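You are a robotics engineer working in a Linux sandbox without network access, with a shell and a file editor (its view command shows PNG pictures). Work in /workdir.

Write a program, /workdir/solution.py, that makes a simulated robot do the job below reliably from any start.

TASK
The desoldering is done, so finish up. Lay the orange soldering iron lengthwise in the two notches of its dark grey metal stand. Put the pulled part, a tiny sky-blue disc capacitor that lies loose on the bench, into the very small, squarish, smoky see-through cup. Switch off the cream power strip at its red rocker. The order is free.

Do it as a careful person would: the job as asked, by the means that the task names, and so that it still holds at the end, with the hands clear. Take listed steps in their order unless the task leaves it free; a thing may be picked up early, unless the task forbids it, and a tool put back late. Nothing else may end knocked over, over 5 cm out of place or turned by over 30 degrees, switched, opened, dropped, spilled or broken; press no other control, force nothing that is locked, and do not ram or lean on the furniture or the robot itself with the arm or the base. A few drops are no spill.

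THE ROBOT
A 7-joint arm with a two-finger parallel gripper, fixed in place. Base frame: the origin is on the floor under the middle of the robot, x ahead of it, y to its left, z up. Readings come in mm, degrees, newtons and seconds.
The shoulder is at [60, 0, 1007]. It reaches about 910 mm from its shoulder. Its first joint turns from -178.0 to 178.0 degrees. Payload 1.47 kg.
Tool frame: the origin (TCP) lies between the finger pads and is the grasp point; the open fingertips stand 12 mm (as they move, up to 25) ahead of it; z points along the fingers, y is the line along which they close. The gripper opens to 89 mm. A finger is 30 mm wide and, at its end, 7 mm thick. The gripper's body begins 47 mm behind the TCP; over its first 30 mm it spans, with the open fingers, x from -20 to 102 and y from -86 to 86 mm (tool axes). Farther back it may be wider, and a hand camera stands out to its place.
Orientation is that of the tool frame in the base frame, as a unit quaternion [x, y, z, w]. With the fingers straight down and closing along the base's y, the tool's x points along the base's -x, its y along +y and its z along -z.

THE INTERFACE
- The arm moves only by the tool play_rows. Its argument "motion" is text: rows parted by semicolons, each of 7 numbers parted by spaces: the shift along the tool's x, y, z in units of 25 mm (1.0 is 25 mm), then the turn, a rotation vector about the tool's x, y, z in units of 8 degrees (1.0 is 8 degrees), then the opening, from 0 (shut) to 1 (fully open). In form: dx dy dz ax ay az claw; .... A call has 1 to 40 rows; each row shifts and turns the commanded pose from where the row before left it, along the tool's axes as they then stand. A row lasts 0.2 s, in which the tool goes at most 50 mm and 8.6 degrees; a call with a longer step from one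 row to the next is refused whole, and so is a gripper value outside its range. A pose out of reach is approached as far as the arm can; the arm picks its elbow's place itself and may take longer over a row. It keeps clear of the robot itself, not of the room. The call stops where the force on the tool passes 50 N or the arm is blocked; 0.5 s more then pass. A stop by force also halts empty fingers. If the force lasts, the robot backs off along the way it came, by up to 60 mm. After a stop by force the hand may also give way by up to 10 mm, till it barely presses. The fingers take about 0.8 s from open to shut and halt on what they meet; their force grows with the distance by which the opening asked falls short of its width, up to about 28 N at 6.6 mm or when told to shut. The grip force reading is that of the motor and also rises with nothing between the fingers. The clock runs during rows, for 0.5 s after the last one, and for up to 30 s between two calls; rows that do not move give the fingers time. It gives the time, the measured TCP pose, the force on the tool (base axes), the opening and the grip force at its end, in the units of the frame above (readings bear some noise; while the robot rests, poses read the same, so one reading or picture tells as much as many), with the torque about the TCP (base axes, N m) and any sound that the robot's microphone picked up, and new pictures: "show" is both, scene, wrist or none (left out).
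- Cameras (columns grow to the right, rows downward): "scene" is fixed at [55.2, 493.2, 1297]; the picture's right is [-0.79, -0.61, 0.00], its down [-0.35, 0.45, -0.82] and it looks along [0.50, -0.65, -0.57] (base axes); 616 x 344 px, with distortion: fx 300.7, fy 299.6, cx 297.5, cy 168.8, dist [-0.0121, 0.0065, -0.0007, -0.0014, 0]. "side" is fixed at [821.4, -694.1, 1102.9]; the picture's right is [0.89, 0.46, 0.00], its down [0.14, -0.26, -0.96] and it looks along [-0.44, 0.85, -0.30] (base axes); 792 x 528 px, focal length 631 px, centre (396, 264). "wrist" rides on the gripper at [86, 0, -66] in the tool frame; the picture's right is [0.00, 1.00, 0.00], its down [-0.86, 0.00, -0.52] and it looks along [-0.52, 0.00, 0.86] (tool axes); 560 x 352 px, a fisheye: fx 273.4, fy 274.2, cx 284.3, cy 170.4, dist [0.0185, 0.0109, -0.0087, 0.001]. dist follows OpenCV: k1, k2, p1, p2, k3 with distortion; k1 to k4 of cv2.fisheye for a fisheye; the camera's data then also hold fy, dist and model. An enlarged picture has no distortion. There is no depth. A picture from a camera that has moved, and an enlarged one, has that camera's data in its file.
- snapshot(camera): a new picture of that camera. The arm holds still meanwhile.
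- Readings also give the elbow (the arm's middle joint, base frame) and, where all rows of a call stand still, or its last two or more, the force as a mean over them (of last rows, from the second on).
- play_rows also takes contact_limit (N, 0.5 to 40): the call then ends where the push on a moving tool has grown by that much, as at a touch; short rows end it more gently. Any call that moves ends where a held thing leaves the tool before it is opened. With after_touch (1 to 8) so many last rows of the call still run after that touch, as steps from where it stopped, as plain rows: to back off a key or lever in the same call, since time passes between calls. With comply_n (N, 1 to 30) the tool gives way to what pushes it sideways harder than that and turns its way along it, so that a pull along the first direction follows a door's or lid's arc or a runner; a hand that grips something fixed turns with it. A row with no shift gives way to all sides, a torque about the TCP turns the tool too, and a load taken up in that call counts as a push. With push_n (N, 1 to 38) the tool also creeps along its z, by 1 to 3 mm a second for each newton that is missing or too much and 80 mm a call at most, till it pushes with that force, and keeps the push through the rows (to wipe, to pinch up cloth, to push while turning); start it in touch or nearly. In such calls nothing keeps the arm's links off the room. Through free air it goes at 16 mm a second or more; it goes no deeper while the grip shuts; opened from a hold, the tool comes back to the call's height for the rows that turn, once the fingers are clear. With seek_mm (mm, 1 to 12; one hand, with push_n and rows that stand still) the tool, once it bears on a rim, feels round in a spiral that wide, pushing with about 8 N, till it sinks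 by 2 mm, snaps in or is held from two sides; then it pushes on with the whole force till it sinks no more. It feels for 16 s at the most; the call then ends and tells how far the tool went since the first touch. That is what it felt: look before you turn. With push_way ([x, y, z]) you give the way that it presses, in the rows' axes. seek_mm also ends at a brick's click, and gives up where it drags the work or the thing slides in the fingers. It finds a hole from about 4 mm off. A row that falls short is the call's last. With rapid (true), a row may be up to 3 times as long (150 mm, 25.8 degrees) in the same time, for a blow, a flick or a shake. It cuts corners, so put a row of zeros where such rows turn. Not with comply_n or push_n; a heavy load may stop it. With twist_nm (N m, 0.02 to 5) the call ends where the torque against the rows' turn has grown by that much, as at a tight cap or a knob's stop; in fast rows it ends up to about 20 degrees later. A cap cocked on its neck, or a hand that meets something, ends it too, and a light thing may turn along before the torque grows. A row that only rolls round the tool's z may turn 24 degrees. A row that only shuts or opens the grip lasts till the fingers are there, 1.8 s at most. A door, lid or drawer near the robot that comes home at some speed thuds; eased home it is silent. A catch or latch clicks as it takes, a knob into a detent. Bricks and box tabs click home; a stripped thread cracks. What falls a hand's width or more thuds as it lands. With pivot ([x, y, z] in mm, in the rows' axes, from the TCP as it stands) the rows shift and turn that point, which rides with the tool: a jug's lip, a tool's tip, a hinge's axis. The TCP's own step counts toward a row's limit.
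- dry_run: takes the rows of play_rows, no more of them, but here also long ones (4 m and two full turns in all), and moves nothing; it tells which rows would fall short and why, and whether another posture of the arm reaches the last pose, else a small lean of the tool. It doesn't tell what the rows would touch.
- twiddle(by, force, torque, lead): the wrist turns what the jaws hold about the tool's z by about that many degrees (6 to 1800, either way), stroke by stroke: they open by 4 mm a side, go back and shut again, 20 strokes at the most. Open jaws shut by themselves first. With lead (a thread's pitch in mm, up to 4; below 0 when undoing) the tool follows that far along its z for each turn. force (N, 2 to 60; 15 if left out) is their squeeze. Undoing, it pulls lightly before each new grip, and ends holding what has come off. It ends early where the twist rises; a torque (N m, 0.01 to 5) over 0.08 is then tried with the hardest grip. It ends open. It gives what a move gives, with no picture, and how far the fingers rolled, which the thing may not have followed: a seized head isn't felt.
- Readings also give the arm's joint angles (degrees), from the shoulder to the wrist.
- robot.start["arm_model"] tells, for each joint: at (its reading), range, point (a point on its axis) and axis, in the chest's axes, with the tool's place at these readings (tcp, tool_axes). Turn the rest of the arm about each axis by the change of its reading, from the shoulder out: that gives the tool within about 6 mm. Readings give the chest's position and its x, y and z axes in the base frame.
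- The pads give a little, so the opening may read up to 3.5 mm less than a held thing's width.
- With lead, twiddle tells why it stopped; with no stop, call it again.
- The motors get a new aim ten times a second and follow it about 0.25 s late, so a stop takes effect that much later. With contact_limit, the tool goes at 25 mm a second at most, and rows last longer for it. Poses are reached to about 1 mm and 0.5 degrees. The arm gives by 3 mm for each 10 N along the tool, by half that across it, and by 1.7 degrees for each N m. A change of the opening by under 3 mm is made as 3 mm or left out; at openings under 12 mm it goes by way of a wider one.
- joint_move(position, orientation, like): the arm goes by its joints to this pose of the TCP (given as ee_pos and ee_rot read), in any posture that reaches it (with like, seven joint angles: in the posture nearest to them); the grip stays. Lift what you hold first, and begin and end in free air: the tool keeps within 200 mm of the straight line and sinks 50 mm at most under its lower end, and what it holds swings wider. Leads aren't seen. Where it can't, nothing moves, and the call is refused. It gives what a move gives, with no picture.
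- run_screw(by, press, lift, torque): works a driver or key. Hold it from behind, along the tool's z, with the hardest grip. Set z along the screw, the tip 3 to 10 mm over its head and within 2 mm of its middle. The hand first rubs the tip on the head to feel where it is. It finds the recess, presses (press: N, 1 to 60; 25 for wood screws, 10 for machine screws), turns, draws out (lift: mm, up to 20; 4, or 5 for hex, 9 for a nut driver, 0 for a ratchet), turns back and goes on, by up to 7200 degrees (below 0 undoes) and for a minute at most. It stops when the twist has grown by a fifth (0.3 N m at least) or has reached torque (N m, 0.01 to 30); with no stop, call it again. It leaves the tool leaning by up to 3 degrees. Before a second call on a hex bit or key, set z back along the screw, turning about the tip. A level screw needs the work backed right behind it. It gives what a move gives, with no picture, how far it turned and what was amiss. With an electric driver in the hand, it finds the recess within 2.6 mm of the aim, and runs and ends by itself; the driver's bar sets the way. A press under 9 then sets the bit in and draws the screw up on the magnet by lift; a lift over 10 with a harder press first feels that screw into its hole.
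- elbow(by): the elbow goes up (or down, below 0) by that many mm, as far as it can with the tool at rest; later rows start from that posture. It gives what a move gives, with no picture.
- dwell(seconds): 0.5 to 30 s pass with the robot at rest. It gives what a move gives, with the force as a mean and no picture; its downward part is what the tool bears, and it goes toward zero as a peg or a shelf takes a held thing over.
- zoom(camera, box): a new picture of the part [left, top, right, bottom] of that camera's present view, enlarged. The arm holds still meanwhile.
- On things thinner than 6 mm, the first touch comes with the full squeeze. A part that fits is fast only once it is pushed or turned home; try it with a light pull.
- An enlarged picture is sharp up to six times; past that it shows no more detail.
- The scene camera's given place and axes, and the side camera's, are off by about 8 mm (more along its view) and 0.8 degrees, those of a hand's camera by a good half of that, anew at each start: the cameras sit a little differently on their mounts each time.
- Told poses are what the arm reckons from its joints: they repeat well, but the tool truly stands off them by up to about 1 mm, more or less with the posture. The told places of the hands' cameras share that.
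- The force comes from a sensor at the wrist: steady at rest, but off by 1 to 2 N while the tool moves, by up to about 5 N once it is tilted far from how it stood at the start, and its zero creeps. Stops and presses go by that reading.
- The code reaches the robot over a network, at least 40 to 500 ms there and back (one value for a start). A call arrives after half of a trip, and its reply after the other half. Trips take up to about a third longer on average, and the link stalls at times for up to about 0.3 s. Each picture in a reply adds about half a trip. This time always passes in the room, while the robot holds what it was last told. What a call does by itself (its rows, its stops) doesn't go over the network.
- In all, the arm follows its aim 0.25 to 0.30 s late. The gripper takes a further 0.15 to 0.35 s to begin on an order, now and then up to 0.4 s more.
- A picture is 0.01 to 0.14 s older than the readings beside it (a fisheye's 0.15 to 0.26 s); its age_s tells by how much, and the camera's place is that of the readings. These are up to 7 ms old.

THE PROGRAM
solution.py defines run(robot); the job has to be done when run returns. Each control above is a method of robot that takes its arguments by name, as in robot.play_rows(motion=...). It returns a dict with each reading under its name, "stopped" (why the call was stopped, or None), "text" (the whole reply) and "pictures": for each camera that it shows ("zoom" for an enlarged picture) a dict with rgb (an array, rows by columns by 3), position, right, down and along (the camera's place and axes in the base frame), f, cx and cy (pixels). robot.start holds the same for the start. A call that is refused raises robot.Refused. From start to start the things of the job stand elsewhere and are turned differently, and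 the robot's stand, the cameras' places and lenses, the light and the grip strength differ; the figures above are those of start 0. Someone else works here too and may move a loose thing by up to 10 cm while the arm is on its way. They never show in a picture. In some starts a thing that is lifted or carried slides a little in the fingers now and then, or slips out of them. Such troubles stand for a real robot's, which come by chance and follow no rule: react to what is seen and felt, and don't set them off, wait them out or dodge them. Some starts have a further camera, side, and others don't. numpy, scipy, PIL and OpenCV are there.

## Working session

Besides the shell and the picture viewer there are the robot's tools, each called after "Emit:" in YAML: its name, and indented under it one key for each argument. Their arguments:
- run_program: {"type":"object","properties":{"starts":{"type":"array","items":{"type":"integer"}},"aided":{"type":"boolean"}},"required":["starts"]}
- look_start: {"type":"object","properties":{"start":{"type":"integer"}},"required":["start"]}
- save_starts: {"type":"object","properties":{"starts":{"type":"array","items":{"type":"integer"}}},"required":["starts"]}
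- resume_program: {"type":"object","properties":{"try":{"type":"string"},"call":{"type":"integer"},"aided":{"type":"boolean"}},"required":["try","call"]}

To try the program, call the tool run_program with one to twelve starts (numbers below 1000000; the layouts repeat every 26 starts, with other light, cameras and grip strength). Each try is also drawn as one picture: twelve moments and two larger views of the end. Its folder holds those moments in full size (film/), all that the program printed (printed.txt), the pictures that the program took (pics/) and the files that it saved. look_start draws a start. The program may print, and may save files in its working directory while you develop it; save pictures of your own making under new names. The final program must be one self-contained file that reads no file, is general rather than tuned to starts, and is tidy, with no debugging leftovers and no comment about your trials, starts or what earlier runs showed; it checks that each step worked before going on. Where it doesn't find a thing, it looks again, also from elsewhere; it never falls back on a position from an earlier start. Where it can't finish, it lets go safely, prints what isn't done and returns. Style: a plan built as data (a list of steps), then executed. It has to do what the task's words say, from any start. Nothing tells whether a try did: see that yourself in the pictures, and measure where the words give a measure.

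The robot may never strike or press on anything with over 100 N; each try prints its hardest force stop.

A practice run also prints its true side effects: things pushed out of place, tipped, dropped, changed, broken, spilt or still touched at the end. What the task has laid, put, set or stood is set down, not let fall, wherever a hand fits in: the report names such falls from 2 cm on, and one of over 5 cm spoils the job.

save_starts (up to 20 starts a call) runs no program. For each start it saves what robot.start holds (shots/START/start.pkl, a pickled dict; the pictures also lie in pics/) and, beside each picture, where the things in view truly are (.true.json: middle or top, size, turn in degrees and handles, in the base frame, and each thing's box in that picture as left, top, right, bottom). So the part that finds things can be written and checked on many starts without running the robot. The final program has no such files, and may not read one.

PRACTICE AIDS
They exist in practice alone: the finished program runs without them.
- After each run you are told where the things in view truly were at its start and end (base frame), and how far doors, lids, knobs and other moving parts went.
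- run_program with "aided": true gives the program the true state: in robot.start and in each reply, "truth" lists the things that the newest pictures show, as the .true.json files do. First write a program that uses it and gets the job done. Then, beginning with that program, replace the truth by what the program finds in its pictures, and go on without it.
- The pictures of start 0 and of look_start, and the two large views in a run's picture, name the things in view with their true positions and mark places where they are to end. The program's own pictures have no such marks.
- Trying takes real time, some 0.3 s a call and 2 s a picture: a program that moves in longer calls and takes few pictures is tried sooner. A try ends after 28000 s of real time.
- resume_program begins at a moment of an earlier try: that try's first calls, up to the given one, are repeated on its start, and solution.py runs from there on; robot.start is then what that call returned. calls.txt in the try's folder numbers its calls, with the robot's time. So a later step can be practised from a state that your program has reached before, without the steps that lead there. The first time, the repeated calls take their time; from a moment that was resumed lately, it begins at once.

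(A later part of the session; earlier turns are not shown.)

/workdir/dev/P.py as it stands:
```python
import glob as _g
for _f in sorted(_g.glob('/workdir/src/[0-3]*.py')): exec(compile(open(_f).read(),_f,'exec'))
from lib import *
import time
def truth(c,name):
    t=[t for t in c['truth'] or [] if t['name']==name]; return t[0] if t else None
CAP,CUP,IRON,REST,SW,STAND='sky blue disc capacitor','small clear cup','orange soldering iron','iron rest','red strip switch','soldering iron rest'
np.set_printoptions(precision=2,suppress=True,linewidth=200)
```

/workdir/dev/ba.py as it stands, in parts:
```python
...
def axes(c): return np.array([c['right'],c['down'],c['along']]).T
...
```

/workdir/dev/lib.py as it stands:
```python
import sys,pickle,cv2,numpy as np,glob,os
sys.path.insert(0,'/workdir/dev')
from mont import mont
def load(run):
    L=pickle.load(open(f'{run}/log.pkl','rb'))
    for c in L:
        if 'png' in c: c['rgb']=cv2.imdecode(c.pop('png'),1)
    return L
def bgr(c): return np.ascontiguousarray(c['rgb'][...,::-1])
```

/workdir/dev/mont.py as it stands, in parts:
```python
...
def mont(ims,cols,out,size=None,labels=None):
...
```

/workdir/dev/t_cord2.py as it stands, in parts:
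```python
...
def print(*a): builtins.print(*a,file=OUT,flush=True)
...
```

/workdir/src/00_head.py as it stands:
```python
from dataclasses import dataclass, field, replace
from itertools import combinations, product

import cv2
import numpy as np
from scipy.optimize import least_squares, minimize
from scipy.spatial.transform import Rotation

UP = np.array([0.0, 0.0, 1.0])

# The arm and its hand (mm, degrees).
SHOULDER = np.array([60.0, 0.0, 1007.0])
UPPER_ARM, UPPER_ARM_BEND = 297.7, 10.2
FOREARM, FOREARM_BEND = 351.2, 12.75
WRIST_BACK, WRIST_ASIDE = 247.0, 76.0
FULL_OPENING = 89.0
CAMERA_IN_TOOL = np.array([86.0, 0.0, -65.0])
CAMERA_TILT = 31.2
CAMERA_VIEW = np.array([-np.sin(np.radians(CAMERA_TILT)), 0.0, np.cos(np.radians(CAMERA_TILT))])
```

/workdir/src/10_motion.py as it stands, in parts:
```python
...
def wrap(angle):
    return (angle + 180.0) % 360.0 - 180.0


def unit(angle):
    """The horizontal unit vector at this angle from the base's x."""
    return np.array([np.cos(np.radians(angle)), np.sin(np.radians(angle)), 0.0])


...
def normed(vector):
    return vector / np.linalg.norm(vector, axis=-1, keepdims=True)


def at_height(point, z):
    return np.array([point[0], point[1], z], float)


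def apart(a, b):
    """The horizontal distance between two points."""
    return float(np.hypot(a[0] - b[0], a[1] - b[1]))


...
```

```bash
cd /workdir/dev && cat mont.py v2.py v3.py; cat ../start0/pics/000_wrist.json; ls ../start0/pics; python3 - <<'E'
from P import *
D=pickle.load(open('/tmp/data.pkl','rb'))
L=D[1]
for c in L: print(c['tag'],c['rgb'].shape,c['f'],c['cx'],c['cy'],np.round(c['position']),np.round(c['along'],2))
for t in L[1]['truth']: print(t)
print(L[0].keys())
E
```

```text
import sys,cv2,numpy as np
def mont(ims,cols,out,size=None,labels=None):
    h=size[1] if size else max(i.shape[0] for i in ims); w=size[0] if size else max(i.shape[1] for i in ims)
    rows=(len(ims)+cols-1)//cols
    M=np.zeros((rows*h,cols*w,3),np.uint8)
    for k,im in enumerate(ims):
        if im.ndim==2: im=cv2.cvtColor(im,cv2.COLOR_GRAY2BGR)
        s=min(w/im.shape[1],h/im.shape[0])
        if size and s!=1: im=cv2.resize(im,(int(im.shape[1]*s),int(im.shape[0]*s)),interpolation=cv2.INTER_AREA if s<1 else cv2.INTER_LINEAR)
        y,x=k//cols*h,k%cols*w
        M[y:y+im.shape[0],x:x+im.shape[1]]=im
        if labels: cv2.putText(M,str(labels[k]),(x+3,y+14),0,0.45,(0,255,255),1)
    cv2.imwrite(out,M)
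if __name__=='__main__':
    fs=sys.argv[3:]
    mont([cv2.imread(f) for f in fs],int(sys.argv[2]),sys.argv[1],labels=[f.split('/')[-1] for f in fs])
from lib import *
D=pickle.load(open('/tmp/data.pkl','rb'))
tag=sys.argv[1]; k=int(sys.argv[2]); crop=int(sys.argv[3]); S=int(sys.argv[4])
ims=[];lab=[]
for n in sorted(D)[:24]:
    cs=[c for c in D[n] if c['tag']==tag]
    if len(cs)>k: ims.append(bgr(cs[k])[crop:560-crop,crop:560-crop]); lab.append(n)
mont(ims,6,'m.png',(S,S),lab)
from lib import *
D=pickle.load(open('/tmp/data.pkl','rb'))
def proj(c,P):
    d=np.array(P)-c['position']; return np.array([c['cx']+c['f']*(d@c['right'])/(d@c['along']),c['cy']+c['f']*(d@c['down'])/(d@c['along'])])
def crop(c,name,h):
    t=[t for t in c['truth'] if t['name']==name]
    if not t: return np.zeros((10,10,3),np.uint8)
    u,v=proj(c,t[0]['centre']); return cv2.getRectSubPix(bgr(c),(2*h,2*h),(float(u),float(v)))
ims=[];lab=[]
ns=[1,2,7,10,12,14,17,19,21,26]
for tag,k,name,h in [('cap_far',0,'sky blue disc capacitor',35),('cap',0,'sky blue disc capacitor',90),('cap_held',0,'sky blue disc capacitor',180),('cup_hover',0,'small clear cup',200),('cup_full',0,'small clear cup',120),('switch',0,'red strip switch',120),('switch_off',1,'red strip switch',120)]:
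    for n in ns:
        c=[c for c in D[n] if c['tag']==tag][k]; ims.append(crop(c,name,h)); lab.append(f'{n} {tag}')
mont(ims,10,'m.png',(180,180),lab)
{"position": [165.0, -260.4, 1121.5], "right": [-0.0007, 1.0, 0.0012], "down": [0.856, -0.0001, 0.5171], "along": [0.5171, 0.0013, -0.856], "f": 273.4, "cx": 284.3, "cy": 170.4, "fy": 274.2, "dist": [0.0185, 0.0109, -0.0087, 0.001], "model": "fisheye", "age_s": 0.209}000_scene.json
000_scene.png
000_side.json
000_side.png
000_wrist.json
000_wrist.png
survey (560, 560, 3) 314.2 280.5 267.6 [ 101.  469. 1210.] [-0. -0. -1.]
survey (560, 560, 3) 314.2 280.5 267.6 [ 330.  386. 1210.] [ 0. -0. -1.]
survey (560, 560, 3) 314.2 280.5 267.6 [ 502.  161. 1210.] [ 0.  0. -1.]
survey (560, 560, 3) 314.2 280.5 267.6 [ 514. -122. 1211.] [ 0. -0. -1.]
switch_far (560, 560, 3) 314.2 280.5 267.6 [ 700.  152. 1085.] [-0. -0. -1.]
switch (560, 560, 3) 1237.1 281.3 281.5 [705. 172. 954.] [-0.03 -0.1  -0.99]
switch (560, 560, 3) 1237.1 281.3 281.5 [714. 134. 954.] [-0.07  0.08 -0.99]
switch (560, 560, 3) 1237.1 281.3 281.5 [699. 151. 955.] [ 0.  0. -1.]
switch_hover (560, 560, 3) 1213.3 281.5 139.8 [754. 150. 921.] [-0.19  0.01 -0.98]
switch_off (560, 560, 3) 1237.1 281.3 281.5 [700. 151. 956.] [-0. -0. -1.]
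switch_off (560, 560, 3) 1237.1 281.3 281.5 [705. 172. 954.] [-0.03 -0.1  -0.99]
cup (560, 560, 3) 624.3 280.7 281.0 [ 436.   48. 1030.] [-0. -0. -1.]
cap_far (560, 560, 3) 624.3 280.7 281.0 [ 588.  -16. 1022.] [-0.  0. -1.]
cap (560, 560, 3) 1229.5 281.3 234.0 [ 586. -101.  865.] [ 0.    0.52 -0.86]
cap_near (560, 560, 3) 1452.5 281.5 2.5 [ 587. -103.  816.] [ 0.    0.52 -0.86]
cap_held (560, 560, 3) 1831.1 281.9 -64.2 [ 587. -102.  870.] [ 0.    0.52 -0.86]
cup_hover (560, 560, 3) 1034.7 281.0 199.3 [433. -38. 885.] [ 0.    0.52 -0.85]
cup_low (560, 560, 3) 1192.9 281.2 47.6 [434. -38. 832.] [ 0.01  0.52 -0.85]
cup_full (560, 560, 3) 1237.1 281.3 281.5 [435.  48. 951.] [ 0. -0. -1.]
stand (560, 560, 3) 503.9 280.5 280.8 [ 400.  427. 1072.] [ 0.  0. -1.]
stand (560, 560, 3) 503.9 280.5 280.8 [ 504.  409. 1022.] [-0.36  0.06 -0.93]
iron (560, 560, 3) 411.8 280.5 280.7 [ 533.  351. 1076.] [ 0.  0. -1.]
iron_hover (560, 560, 3) 314.2 280.5 267.6 [534. 418. 925.] [-0.02 -0.52 -0.86]
iron_shut (560, 560, 3) 314.2 280.5 267.6 [533. 418. 818.] [-0.01 -0.52 -0.86]
iron_held (560, 560, 3) 314.2 280.5 267.6 [534. 418. 925.] [-0.01 -0.52 -0.86]
stand_beside (560, 560, 3) 257.8 418.0 266.4 [475. 520. 955.] [ 0.15 -0.49 -0.86]
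stand_hover (560, 560, 3) 314.2 280.5 267.6 [380. 490. 925.] [ 0.15 -0.49 -0.86]
seated (560, 560, 3) 314.2 280.5 267.6 [380. 490. 851.] [ 0.15 -0.49 -0.86]
done (560, 560, 3) 455.2 280.5 280.8 [ 401.  426. 1072.] [-0.  0. -1.]
overview (560, 560, 3) 314.2 280.5 267.6 [ 549.  289. 1210.] [ 0.  0. -1.]
overview (560, 560, 3) 314.2 280.5 267.6 [ 761.  230. 1085.] [-0. -0. -1.]
{'name': 'orange soldering iron', 'centre': [533.0, 351.0, 736.0], 'size': [287.0, 39.0, 37.0], 'yaw': -91.0, 'tilt': 3, 'foot_top_z': [712.0, 761.0]}
{'name': 'iron rest', 'top': [400.0, 426.0, 752.0], 'size': [52.0, 300.0], 'yaw': 17.0}
{'name': 'sky blue disc capacitor', 'centre': [587.0, -16.0, 722.0], 'size': [16.0, 9.0, 4.0], 'yaw': -91.0, 'tilt': 0, 'foot_top_z': [720.0, 724.0]}
{'name': 'small clear cup', 'centre': [435.0, 48.0, 730.0], 'size': [32.0, 32.0, 20.0], 'yaw': 106.0, 'tilt': 0, 'foot_top_z': [720.0, 740.0]}
{'name': 'red strip switch', 'centre': [698.0, 151.0, 751.0], 'handles': [[699.0, 151.0, 755.0]], 'moves': 'turns', 'axis': [0.02, 1.0, 0.0], 'pivot': [697.0, 151.0, 749.0], 'now': 12.0, 'shut_open': [-12.0, 12.0]}
{'name': 'soldering iron rest', 'centre': [397.0, 438.0, 753.0], 'size': [70.0, 200.0, 67.0], 'yaw': 17.0, 'tilt': 0, 'foot_top_z': [720.0, 787.0]}
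dict_keys(['position', 'right', 'down', 'along', 'f', 'cx', 'cy', 'age_s', 'tag', 'tcp', 'quat', 'truth', 'joints', 'width', 'rgb'])
```

View /workdir/start0/pics/000_scene.png

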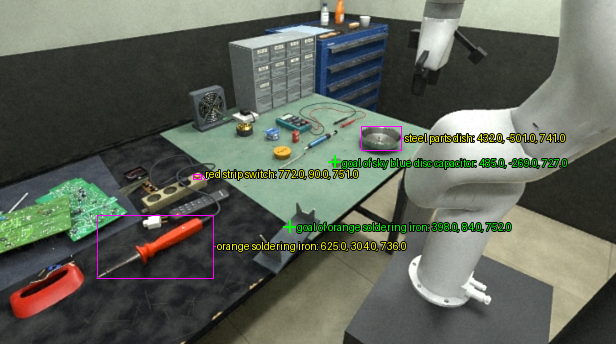

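View /workdir/dev/m.png

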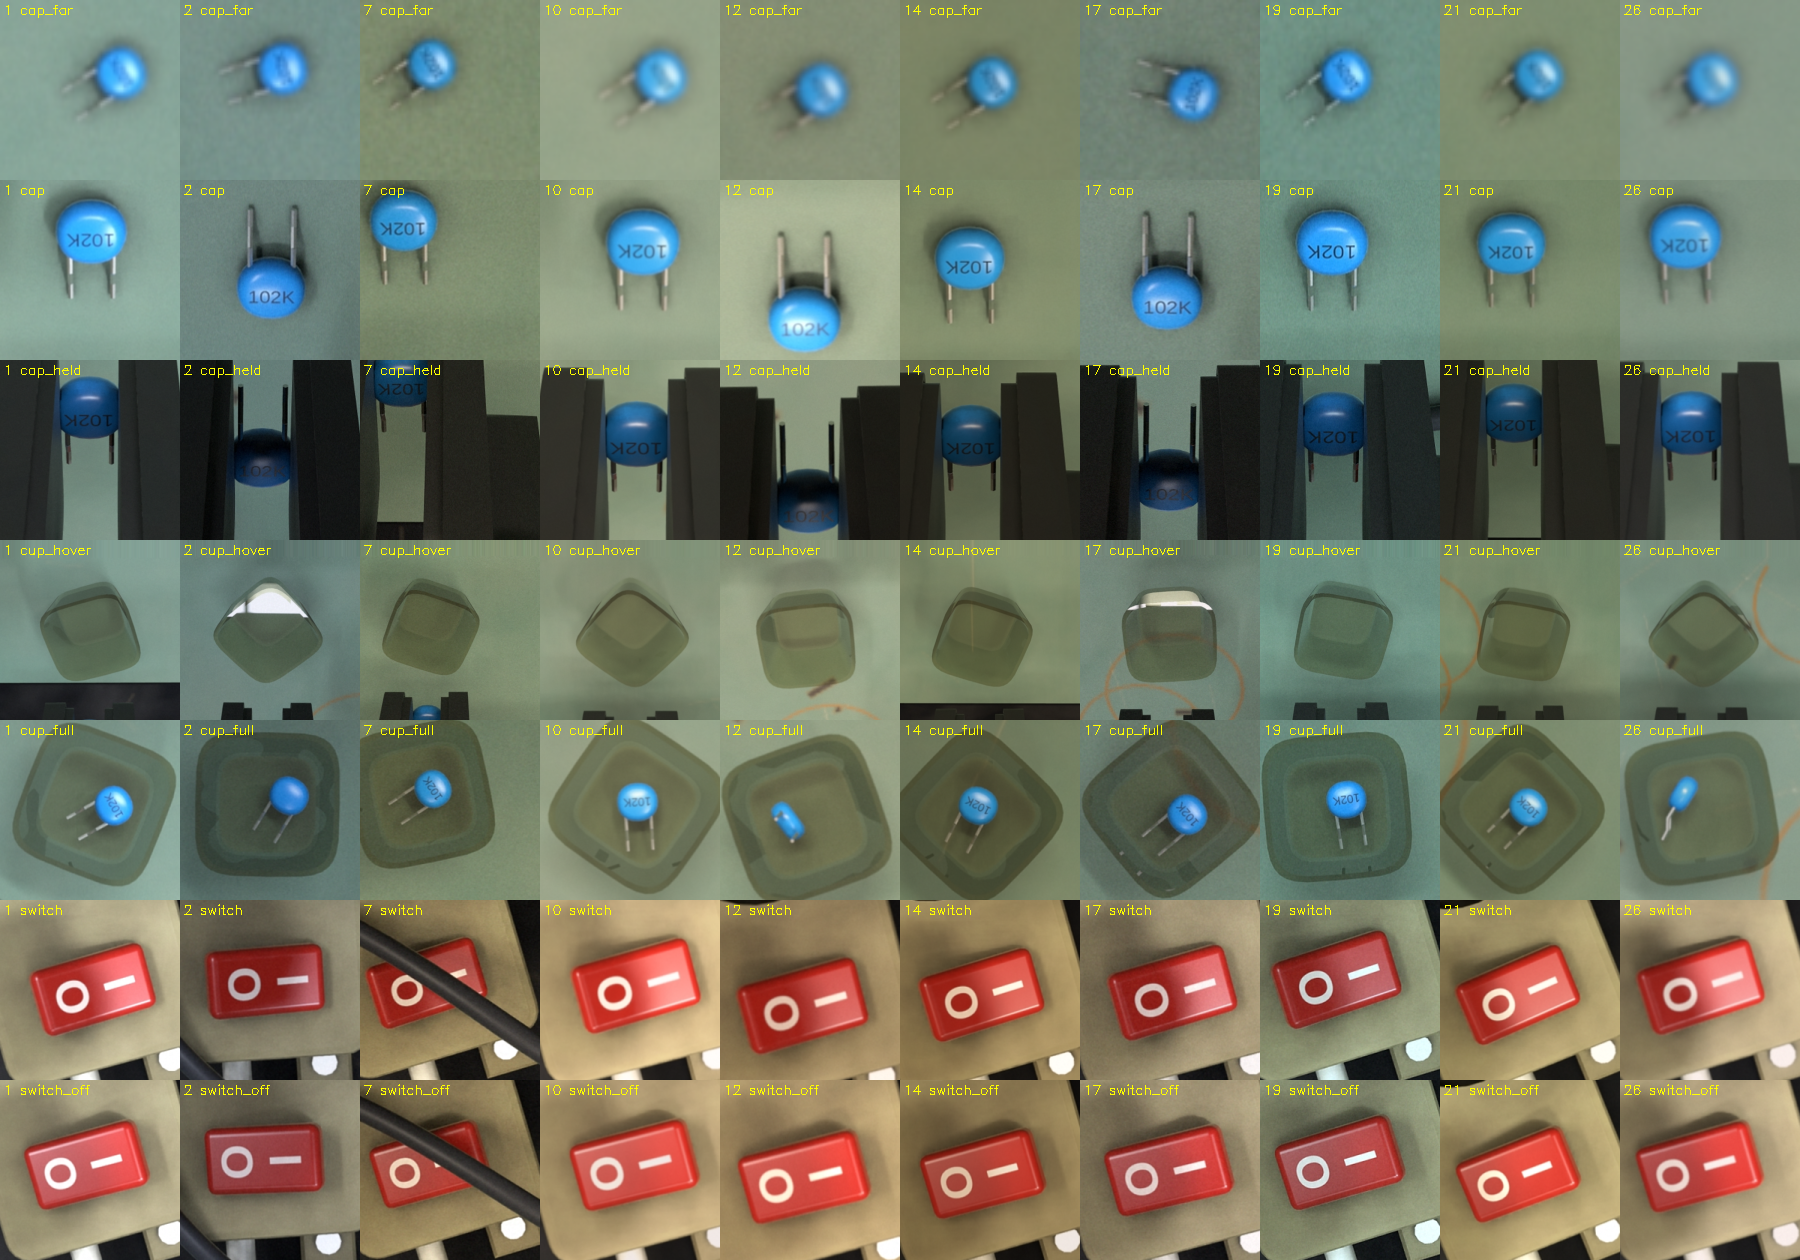

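```bash
cd /workdir/dev && python3 - <<'E'
from P import *
D=pickle.load(open('/tmp/data.pkl','rb'))
ims=[];lab=[]
for n in (2,12,17):
    for c in D[n][:4]: ims.append(bgr(c)); lab.append(n)
mont(ims,4,'m.png',(480,480),lab)
E
```

```text
(no output)
```

View /workdir/dev/m.png

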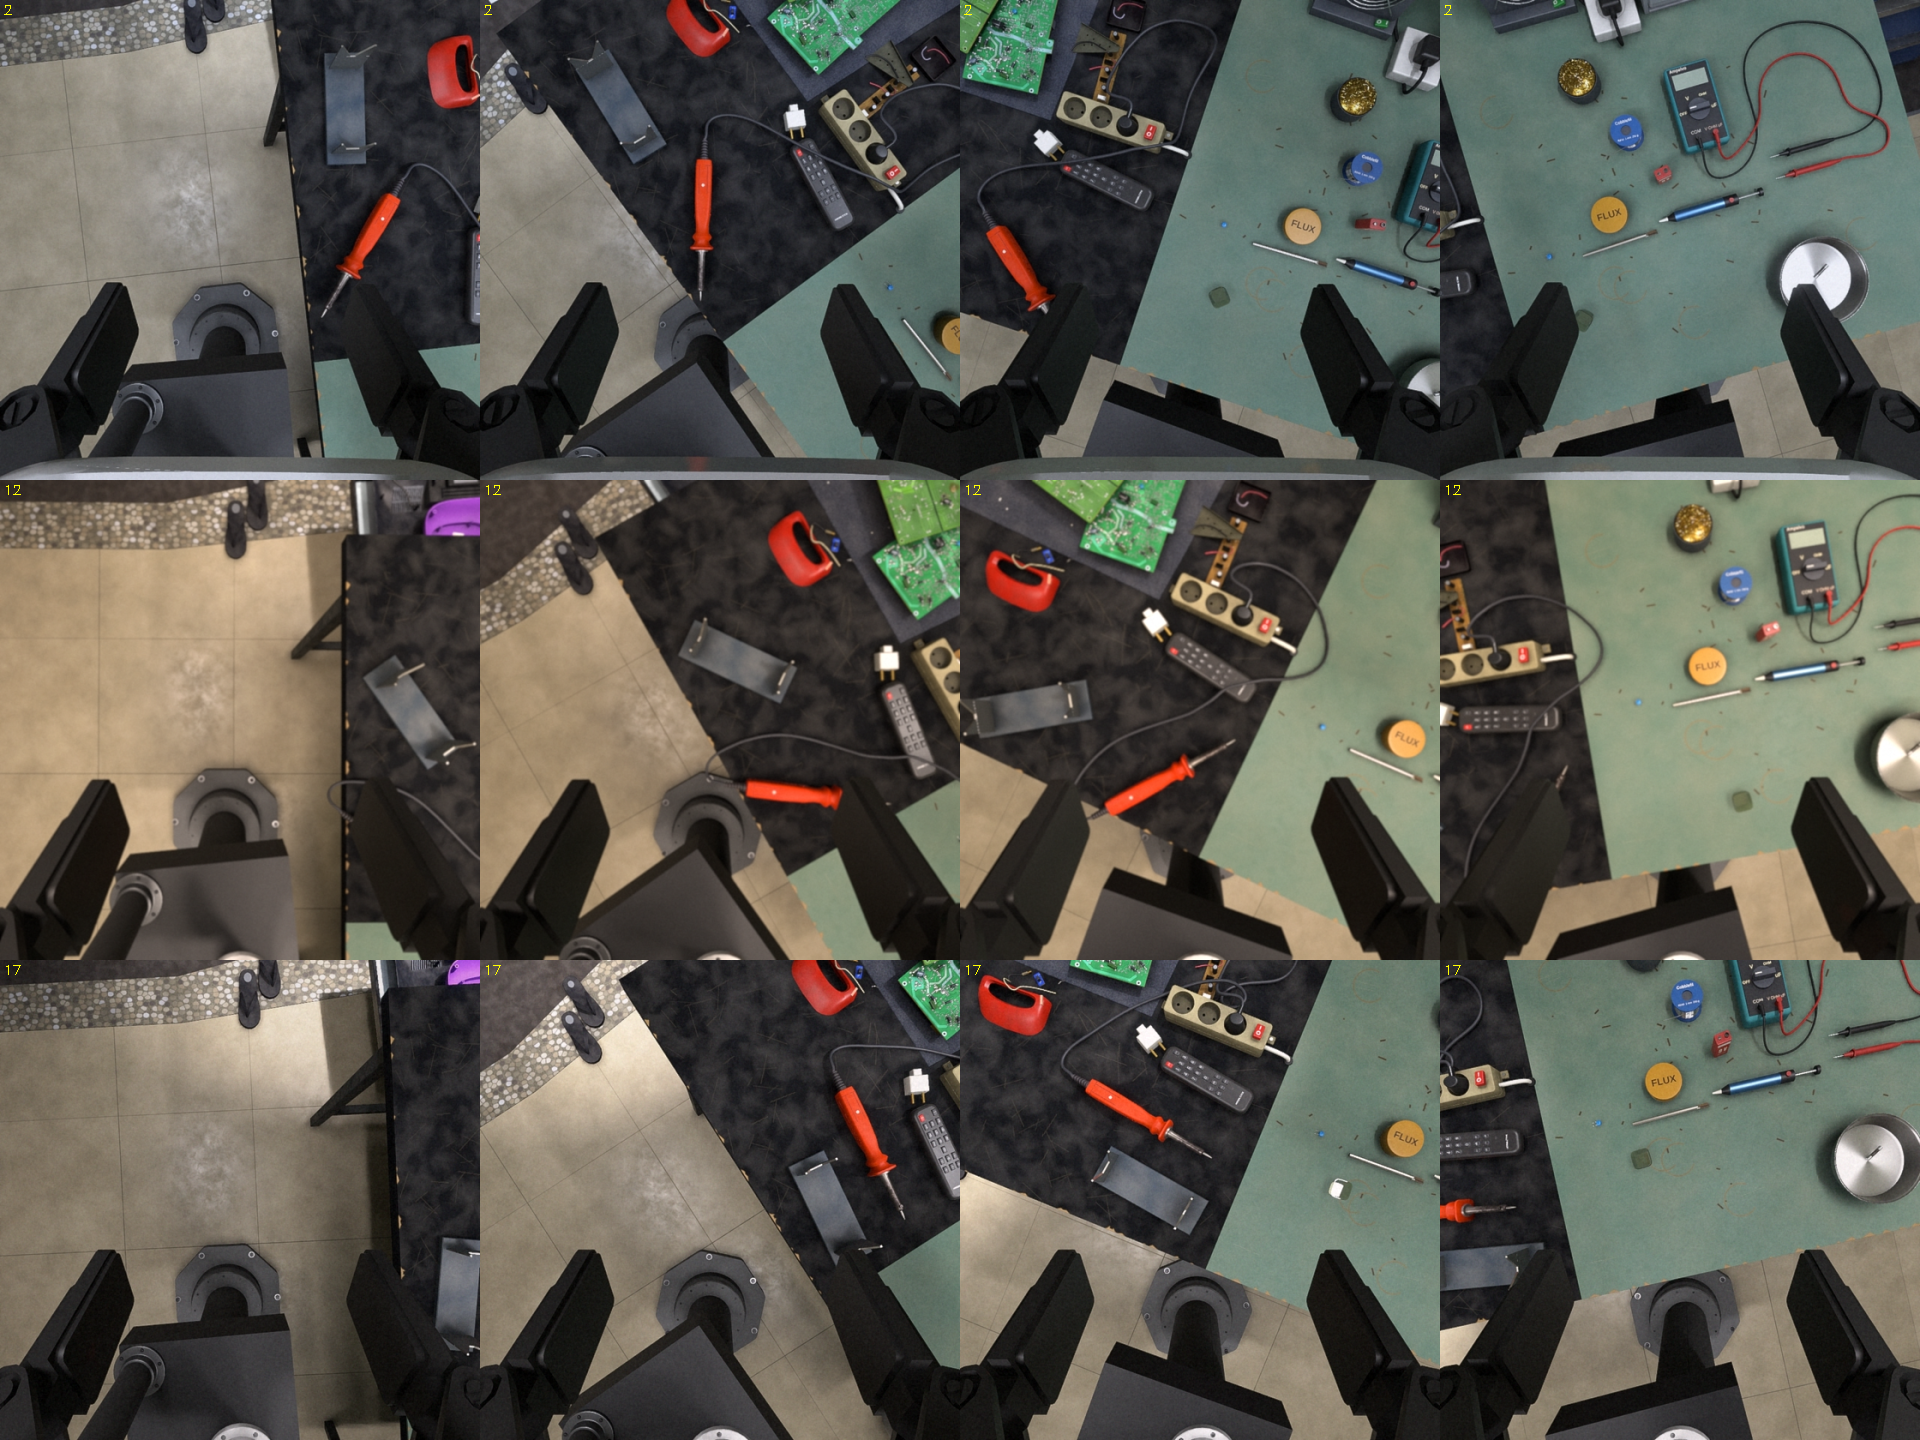

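```bash
cd /workdir/dev && cp ../src/20_camera.py old_camera_sift.py && cat > ../src/20_camera.py <<'E'

# ------------------------------------------------------------------ camera

def blurred(image, sigma):
    return cv2.GaussianBlur(image, (0, 0), sigma)


def sampled(image, pixels):
    """An image's values at an array of pixel positions."""
    grid = np.asarray(pixels, np.float32).reshape(len(pixels), -1, 2)
    values = cv2.remap(image, grid, None, cv2.INTER_LINEAR, borderMode=cv2.BORDER_REPLICATE)
    return values.reshape(np.shape(pixels)[:-1] + image.shape[2:])


class Picture:
    """An enlarged picture of the hand camera; mount corrects the camera's told
    place (mm) and axes (degrees), along and about its right, down and along."""

    def __init__(self, data, mount=np.zeros(6)):
        self.data = data
        told = np.array([data["right"], data["down"], data["along"]], float).T
        self.eye = np.array(data["position"], float) + told @ mount[:3]
        self.axes = told @ Rotation.from_rotvec(mount[3:], degrees=True).as_matrix()
        self.focal = float(data["f"])
        self.middle = np.array([data["cx"], data["cy"]], float) - 0.5

    @cached_property
    def rgb(self):
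        return np.ascontiguousarray(self.data["rgb"], np.float32)

    def project(self, points):
        local = (points - self.eye) @ self.axes
        return self.middle + self.focal * local[..., :2] / np.maximum(local[..., 2:], 1.0)

    def rays(self, pixels):
        flat = (np.asarray(pixels, float) - self.middle) / self.focal
        return normed(np.concatenate([flat, np.ones_like(flat[..., :1])], -1) @ self.axes.T)

    def on_level(self, pixels, z):
        """Where the rays through pixels meet the level z."""
        rays = self.rays(pixels)
        return self.eye + rays * (z - self.eye[2]) / np.minimum(rays[..., 2:], -0.05)

    def grain(self, point):
        """The size of a pixel at a point, in mm."""
        return float((point - self.eye) @ self.axes[:, 2]) / self.focal

    def shows(self, points):
        """Which points lie inside the picture."""
        pixels = self.project(points)
        return np.all((pixels > 2) & (pixels < np.array(self.rgb.shape[1::-1]) - 3), -1)

    def shows_freely(self, points):
        """Which points lie inside the picture and not behind the open hand."""
        aside, down = np.moveaxis((self.project(points) - self.middle) / self.focal, -1, 0)
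        return self.shows(points) & (down < np.where(np.abs(aside) < 0.28, 0.8, 0.17))

    def chart(self, places):
        """The picture redrawn on a grid of places."""
        middle = places[len(places) // 2, places.shape[1] // 2]
        cell = np.linalg.norm(places[0, 1] - places[0, 0])
        return sampled(blurred(self.rgb, max(0.5, 0.4 * cell / self.grain(middle))), self.project(places))

    def footprint(self, z, cell):
        """A grid of places that covers what the picture shows of the level z."""
        width, height = self.rgb.shape[1::-1]
        centre, edge = self.on_level([[width / 2, height / 2], [0, 0]], z)
        return grid(centre, min(apart(centre, edge), 520), cell)


def grid(centre, reach, cell):
    """Places on the level of centre, with x by column and y by row."""
    ticks = np.arange(-reach, reach + cell / 2, cell)
    return centre + np.dstack([*np.meshgrid(ticks, ticks), np.zeros((len(ticks),) * 2)])


def bench_level(pictures):
    """The height at which overlapping pictures show the same pattern."""
    def agreement(z):
        total = 0.0
        for pair in zip(pictures, pictures[1:]):
            places = grid(at_height((pair[0].eye + pair[1].eye) / 2, z), 300, 5.0)
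            shared = pair[0].shows_freely(places) & pair[1].shows_freely(places)
            a, b = (np.log(picture.chart(places) + 20) for picture in pair)
            a, b = (np.tanh(10 * (blurred(c, 1) - blurred(c, 3)))[shared] for c in (a, b))
            total += np.sum(a * b) / np.sqrt((np.sum(a * a) + 50) * (np.sum(b * b) + 50))
        return total
    return float(max(SHOULDER[2] - np.arange(100, 500, 5), key=agreement))


def calibrate(pictures, pixels, guess):
    """The mount and the landmark's place that fit its pixels in pictures from
    several sides, and by how many mm each picture still misses it."""
    def misses(values):
        mounted = [Picture(picture.data, values[:6]) for picture in pictures]
        return np.array([(p.project(values[6:]) - pixel) * p.grain(guess) for p, pixel in zip(mounted, pixels)])

    def misfit(values):
        return np.concatenate([misses(values).ravel() / 0.5, values[:3] / 4, values[3:6] / 0.4])

    values = least_squares(misfit, np.concatenate([np.zeros(6), guess]), loss="soft_l1", f_scale=2).x
    return values[:6], values[6:], np.linalg.norm(misses(values), axis=1)

E
sed -i 's/^from itertools import combinations, product/from functools import cached_property\nfrom itertools import product/' ../src/00_head.py
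cat > e1.py <<'E'
from P import *
D=pickle.load(open('/tmp/data.pkl','rb'))
M=pickle.load(open('/tmp/mounts.pkl','rb'))
for n in sorted(D):
    t=time.time(); S=[Picture(c) for c in D[n] if c['tag']=='survey']
    print(n,bench_level(S),M[n],round(time.time()-t,1))
E
python3 e1.py; python3 v2.py stand 1 0 320; cp m.png m2.png;  python3 v2.py stand 0 0 320
```

```text
1 727.0 [ 1.84  1.09 -1.59  0.09 -0.77 -0.02] 2.4
2 722.0 [ 0.62 -0.13 -1.86 -0.22 -0.   -0.39] 2.4
4 717.0 [-4.45 -2.49 -5.5   0.16 -0.57  0.15] 2.4
6 722.0 [ 1.36  2.41  3.91 -0.37  0.36  0.59] 2.3
7 712.0 [ 2.8  -0.6  -2.1  -0.28  0.26 -0.01] 2.3
8 717.0 [ 1.67  1.77 -5.56  0.32  0.18 -0.05] 2.3
9 727.0 [2.   0.65 1.46 0.07 0.4  0.05] 2.3
10 727.0 [ 1.53  0.16  4.69 -0.29 -0.8   0.13] 2.3
11 717.0 [-5.44  3.61 -6.78  0.33 -0.02 -0.04] 2.3
12 732.0 [1.87 0.46 2.88 0.26 0.16 0.36] 2.2
13 732.0 [ 2.97  3.28 10.22  0.03 -0.39 -0.32] 2.3
14 722.0 [ 2.48 -0.6  -4.38  0.1  -0.19  0.06] 2.3
15 737.0 [ 3.12  1.88  8.13  0.49 -0.2   0.08] 2.2
16 722.0 [ 2.83  0.96 -0.2  -0.48  0.2   0.05] 2.2
17 727.0 [ 1.77  0.19  2.4  -0.13 -0.25  0.2 ] 2.3
18 722.0 [-3.43 -0.49 -2.14  0.06 -0.23 -0.02] 2.3
19 727.0 [2.08 3.34 1.95 0.59 0.17 0.03] 2.3
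20 717.0 [-0.9  -2.86 -0.88 -0.32  0.04 -0.12] 2.3
21 722.0 [ 1.74 -1.23 -6.13 -0.1   0.12 -0.04] 2.3
22 727.0 [ 3.04  0.65  0.67 -0.12 -0.2  -0.06] 2.3
23 717.0 [ 0.46  3.48 -2.6  -0.19 -0.3  -0.06] 2.3
24 722.0 [ 4.14  1.27 -1.4  -0.11  0.03  0.17] 2.3
25 732.0 [-0.53  1.45  4.99 -0.35  0.02 -0.05] 2.3
26 722.0 [ 2.16 -1.67  3.37 -0.08 -0.11 -0.15] 2.3
29 727.0 [ 0.4   2.81  1.17  0.18 -0.15  0.11] 2.3
31 732.0 [ 4.31  1.04  9.78 -0.07 -0.1   0.06] 2.3
```

View /workdir/dev/m2.png

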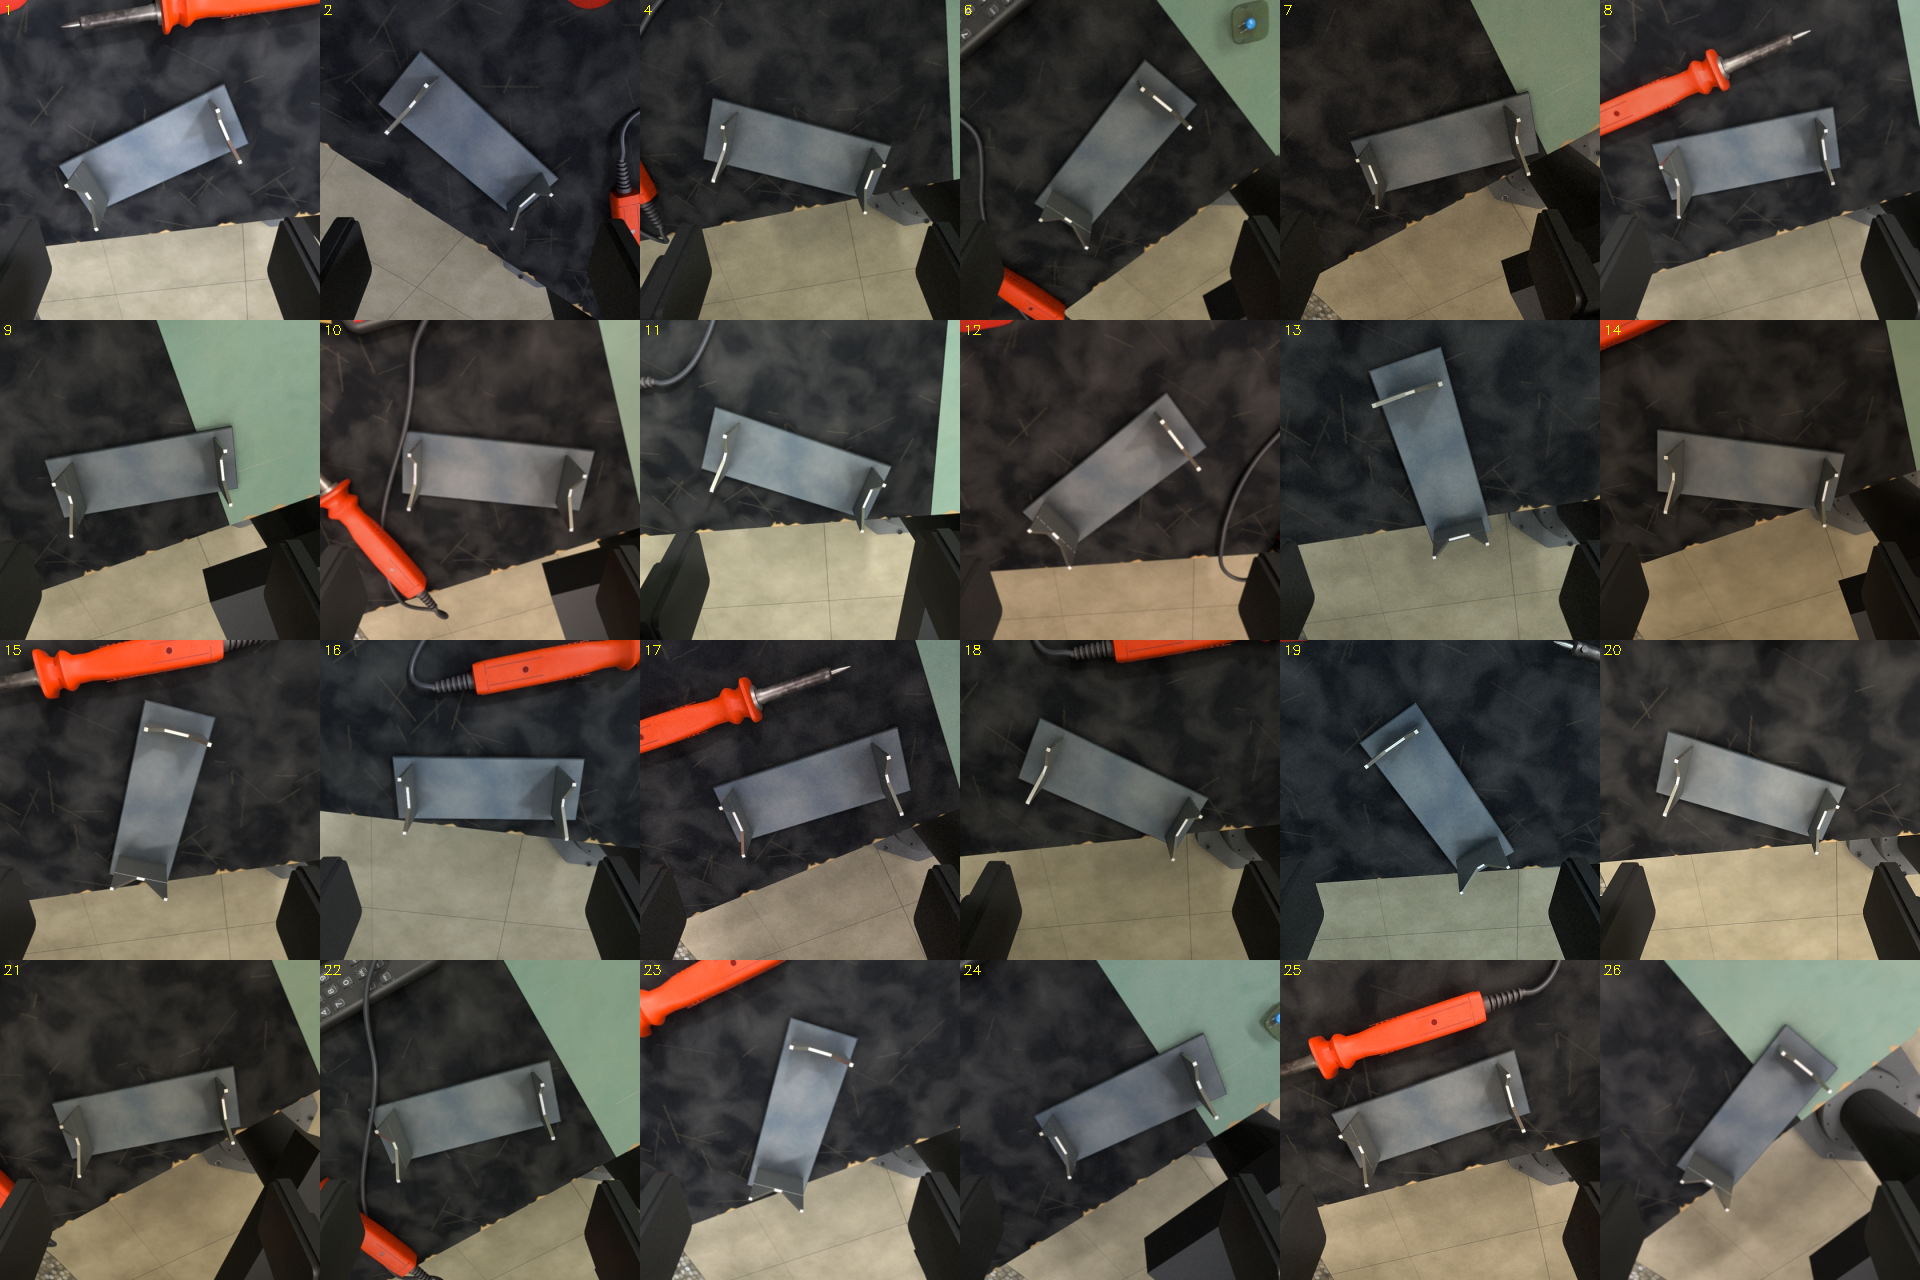

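```bash
cd /workdir/dev && cat > ../src/30_shapes.py <<'E'

# ----------------------------------------------------- fitting known shapes

@dataclass
class Sighting:
    """Where a thing is: its origin, and the bearing and rise (degrees) of its x axis."""
    pos: np.ndarray
    yaw: float = 0.0
    rise: float = 0.0
    score: float = 0.0

    @property
    def rot(self):
        return Rotation.from_euler("yz", [-self.rise, self.yaw], degrees=True)

    def point(self, own):
        return self.pos + self.rot.apply(own)


class Shape:
    """A thing's edges, given as lines through corners and cut into short pieces."""

    def __init__(self, spacing, *lines):
        starts, ends = [], []
        for line in map(np.array, lines):
            for a, b in zip(line, line[1:]):
                cuts = np.linspace(a, b, 1 + max(1, round(np.linalg.norm(b - a) / spacing)))
                starts.extend(cuts[:-1])
                ends.extend(cuts[1:])
        self.points = (np.array(starts) + ends) / 2
        self.ways = normed(np.array(ends) - starts)
        self.reach = np.linalg.norm(self.points[:, :2], axis=1).max()


def outline(length, width, corner=0.0, x=0.0, z=0.0):
    """The corners of a level rectangle with rounded corners."""
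    line = []
    for quarter, signs in enumerate([(1, 1), (-1, 1), (-1, -1), (1, -1)]):
        centre = [x + signs[0] * (length / 2 - corner), signs[1] * (width / 2 - corner), z]
        line += [centre + corner * unit(90 * quarter + angle) for angle in (0, 30, 60, 90)]
    line.append(line[0])
    return [b for a, b in zip([line[0] + 1] + line, line) if np.linalg.norm(b - a) > 1e-6]


def edge_field(rgb, sigma, faint):
    """The edges' direction as a doubled angle, fading out for those fainter than faint."""
    smooth = blurred(np.sqrt(rgb + 8), sigma)
    gx, gy = (cv2.Sobel(smooth, cv2.CV_32F, *order) * sigma / 8 for order in ((1, 0), (0, 1)))
    xx, xy, yy = (np.sum(a * b, -1) for a, b in ((gx, gx), (gx, gy), (gy, gy)))
    strength = np.sqrt(xx + yy) + 1e-6
    return np.dstack([yy - xx, -2 * xy]) / (strength * (strength + faint))[..., None]


def doubled(ways):
    x, y = normed(ways[:, :2]).T
    return np.column_stack([x * x - y * y, 2 * x * y])


def sweep(shape, picture, places, yaws, faint, count=3):
    """The places and turns on a grid at which a flat shape matches a picture best."""
    cell = places[0, 1, 0] - places[0, 0, 0]
    edges = edge_field(picture.chart(places), 1.0, faint) * picture.shows_freely(places)[..., None]
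    half = int(shape.reach / cell) + 2
    scores = []
    for yaw in yaws:
        turn = Rotation.from_euler("z", yaw, degrees=True)
        columns, rows = np.round(turn.apply(shape.points)[:, :2] / cell).astype(int).T + half
        kernel = np.zeros((2 * half + 1, 2 * half + 1, 2), np.float32)
        np.add.at(kernel, (rows, columns), doubled(turn.apply(shape.ways)) / len(rows))
        scores.append(sum(cv2.filter2D(edges[..., k], -1, kernel[..., k], borderType=cv2.BORDER_CONSTANT)
                          for k in (0, 1)))
    best, turns = np.max(scores, 0), np.argmax(scores, 0)
    found = []
    for _ in range(count):
        peak = np.unravel_index(best.argmax(), best.shape)
        found.append(Sighting(places[peak], float(yaws[turns[peak]]), score=float(best[peak])))
        cv2.circle(best, (int(peak[1]), int(peak[0])), half // 2, -1.0, -1)
    return found


def support(shape, sighting, picture, edges):
    """For each piece of a shape, how well the picture shows an edge along it."""
    points = sighting.point(shape.points)
    pixels = picture.project(points)
    ways = picture.project(points + sighting.rot.apply(shape.ways)) - pixels
    return np.sum(sampled(edges, pixels) * doubled(ways + 1e-9), 1) * picture.shows(points)


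def fit(shape, pictures, guess, blurs, faint, free=3):
    """Move a shape onto its edges in the pictures, from coarse blurs (mm) to fine;
    free counts what may change of x, y, yaw, z and rise."""
    def moved(change):
        x, y, yaw, z, rise = np.pad(change, (0, 5 - free))
        turn = np.degrees(1 / shape.reach)
        return Sighting(guess.pos + [x, y, z], guess.yaw + yaw * turn, guess.rise + rise * turn)

    def misfit(change):
        sighting = moved(change)
        return -np.mean([support(shape, sighting, *view) for view in views])

    for blur in blurs:
        views = [(p, edge_field(p.rgb, max(0.8, blur / p.grain(guess.pos)), faint)) for p in pictures]
        simplex = np.vstack([np.zeros(free), np.eye(free) * blur * 1.5])
        result = minimize(misfit, simplex[0], method="Nelder-Mead",
                          options=dict(initial_simplex=simplex, xatol=blur / 15, fatol=1e-3))
        guess = replace(moved(result.x), score=-float(result.fun))
    return guess


def blobs(mask, picture, z, smallest):
    """The patches of a mask with at least so many mm², each as its pixels and their places at z."""
    count, labels, stats, middles = cv2.connectedComponentsWithStats(mask.astype(np.uint8))
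    for label in range(1, count):
        if stats[label, 4] * picture.grain(picture.on_level(middles[label], z)) ** 2 >= smallest:
            pixels = np.argwhere(labels == label)[:, ::-1]
            yield pixels, picture.on_level(pixels, z)


def box_round(places):
    """The smallest rectangle round level places, as a sighting, a length and a width."""
    middle, sides, angle = cv2.minAreaRect(places[:, :2].astype(np.float32))
    return Sighting(at_height(middle, places[0, 2]), angle + 90 * (sides[1] > sides[0])), max(sides), min(sides)

E
cat > ../src/31_stand.py <<'E'

# --------------------------------------------------------------- the stand
# Its origin lies on the bench under its middle; x points to the narrow notch.

def notched_plate(x, floor, floor_width, horns):
    side = [(x, 28, 6), (x, 28, horns), (x, 25, horns), (x, floor_width / 2, floor)]
    return side + [(x, -y, z) for _, y, z in side[::-1]]


STAND_BASE = Shape(4, outline(200, 70, z=6))
STAND_GLINTS = np.array([(-80, 26.5, 58), (-80, -26.5, 58), (-80, 7, 33), (-80, -7, 33),
                         (72, 26.5, 67), (72, -26.5, 67), (72, 0, 43)], float)
STAND_PLATES = Shape(3, *(notched_plate(x + face, *notch) for face in (-1.5, 1.5)
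                          for x, *notch in ((-80, 33, 22, 58), (72, 43, 8, 67))))


def spot_stand(picture, bench):
    found = sweep(STAND_BASE, picture, picture.footprint(bench + 6, 3.0), np.arange(0, 180, 3), 0.1)
    return [replace(s, pos=at_height(s.pos, bench)) for s in found]

E
cat > e_stand.py <<'E'
from P import *
from multiprocessing import Pool
D=pickle.load(open('/tmp/data.pkl','rb'))
M=pickle.load(open('/tmp/mounts.pkl','rb'))
def job(n):
    cv2.setNumThreads(1)
    L=D[n]; T=[truth(c,STAND) for c in L if truth(c,STAND)][0]; P=np.array(T['centre']); y=T['yaw']+90
    out=[];t=time.time()
    for tag in ('survey','stand'):
        f=sorted([s for c in L if c['tag']==tag for s in spot_stand(Picture(c,M[n]),720)],key=lambda s:-s.score)
        out.append(' '.join(('*' if apart(s.pos,P)<15 and abs(wrap(2*(s.yaw-y)))<12 else '')+f'{s.score:.2f}' for s in f[:6]))
    return n,out,round(time.time()-t)
for r in Pool(2).map(job,sorted(D)): print(r)
E
python3 e_stand.py
```

```text
(1, ['*0.85 *0.80 *0.70 0.60 0.58 0.53', '*0.90 *0.87 0.50 0.49 0.49 0.48'], 3)
(2, ['*0.84 *0.82 0.62 0.61 0.60 0.58', '*0.91 *0.84 *0.76 *0.76 0.64 0.63'], 3)
(4, ['*0.84 0.70 *0.64 0.63 0.57 *0.54', '*0.84 *0.80 0.46 0.46 0.45 0.45'], 3)
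(6, ['*0.84 0.60 0.59 0.59 0.57 0.56', '*0.87 *0.85 0.58 0.54 0.50 0.49'], 3)
(7, ['*0.71 0.54 0.53 *0.52 0.52 0.52', '*0.81 *0.77 0.52 0.46 0.46 0.42'], 3)
(8, ['*0.85 *0.84 0.63 0.63 0.63 0.59', '*0.90 *0.85 0.59 0.57 0.56 0.55'], 3)
(9, ['0.68 *0.61 0.59 *0.59 0.55 0.53', '*0.80 *0.78 0.53 0.52 0.51 0.44'], 3)
(10, ['*0.69 *0.67 0.64 0.57 0.56 0.55', '*0.84 *0.82 0.51 0.49 0.48 0.47'], 3)
(11, ['*0.86 *0.65 0.60 0.56 0.55 0.53', '*0.89 *0.82 0.51 0.49 0.48 0.48'], 3)
(12, ['*0.85 *0.82 *0.71 0.60 0.58 0.55', '*0.89 *0.85 0.53 0.48 0.45 0.42'], 3)
(13, ['*0.86 *0.74 0.64 0.62 0.53 0.52', '*0.84 *0.70 0.53 0.48 0.48 0.45'], 3)
(14, ['*0.68 *0.67 0.64 0.56 0.54 0.50', '*0.82 *0.77 0.48 0.48 0.44 0.41'], 3)
(15, ['*0.82 *0.77 *0.75 0.70 0.65 0.54', '*0.84 *0.79 0.50 0.48 0.45 0.44'], 3)
(16, ['*0.86 *0.82 0.66 0.62 0.60 0.59', '*0.86 *0.83 0.62 0.62 0.60 0.59'], 3)
(17, ['*0.87 0.67 0.64 *0.63 0.62 0.60', '*0.90 *0.88 *0.85 *0.85 0.60 0.59'], 3)
(18, ['*0.81 *0.79 *0.65 0.64 0.63 0.62', '*0.85 *0.79 0.48 0.46 0.45 0.44'], 3)
(19, ['*0.85 *0.80 0.63 *0.56 0.55 0.54', '*0.81 *0.79 0.57 0.55 0.45 0.43'], 3)
(20, ['*0.84 *0.83 0.70 0.57 *0.56 0.52', '*0.88 *0.81 0.52 0.51 0.47 0.47'], 3)
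(21, ['*0.90 0.65 *0.62 0.57 0.57 0.50', '*0.90 *0.83 0.56 0.52 0.50 0.50'], 3)
(22, ['*0.88 *0.62 0.61 0.59 0.55 0.52', '*0.88 *0.88 *0.88 *0.83 *0.83 *0.83'], 4)
(23, ['*0.82 *0.77 0.58 0.56 0.53 0.52', '*0.85 *0.78 0.49 0.48 0.45 0.45'], 3)
(24, ['*0.75 0.68 0.59 0.57 0.56 0.53', '*0.77 *0.76 0.56 0.52 0.50 0.41'], 3)
(25, ['*0.87 *0.84 0.65 0.63 0.62 0.58', '*0.90 *0.89 *0.84 *0.84 0.62 0.62'], 3)
(26, ['*0.67 0.58 0.57 0.56 0.51 0.50', '*0.75 *0.73 0.44 0.40 0.40 0.39'], 3)
(29, ['*0.89 0.58 0.57 0.49 0.49 *0.48', '*0.89 *0.89 *0.89 *0.88 *0.85 *0.85'], 4)
(31, ['*0.87 *0.81 0.63 0.59 0.55 0.51', '*0.88 *0.81 0.51 0.45 0.44 0.42'], 3)
```

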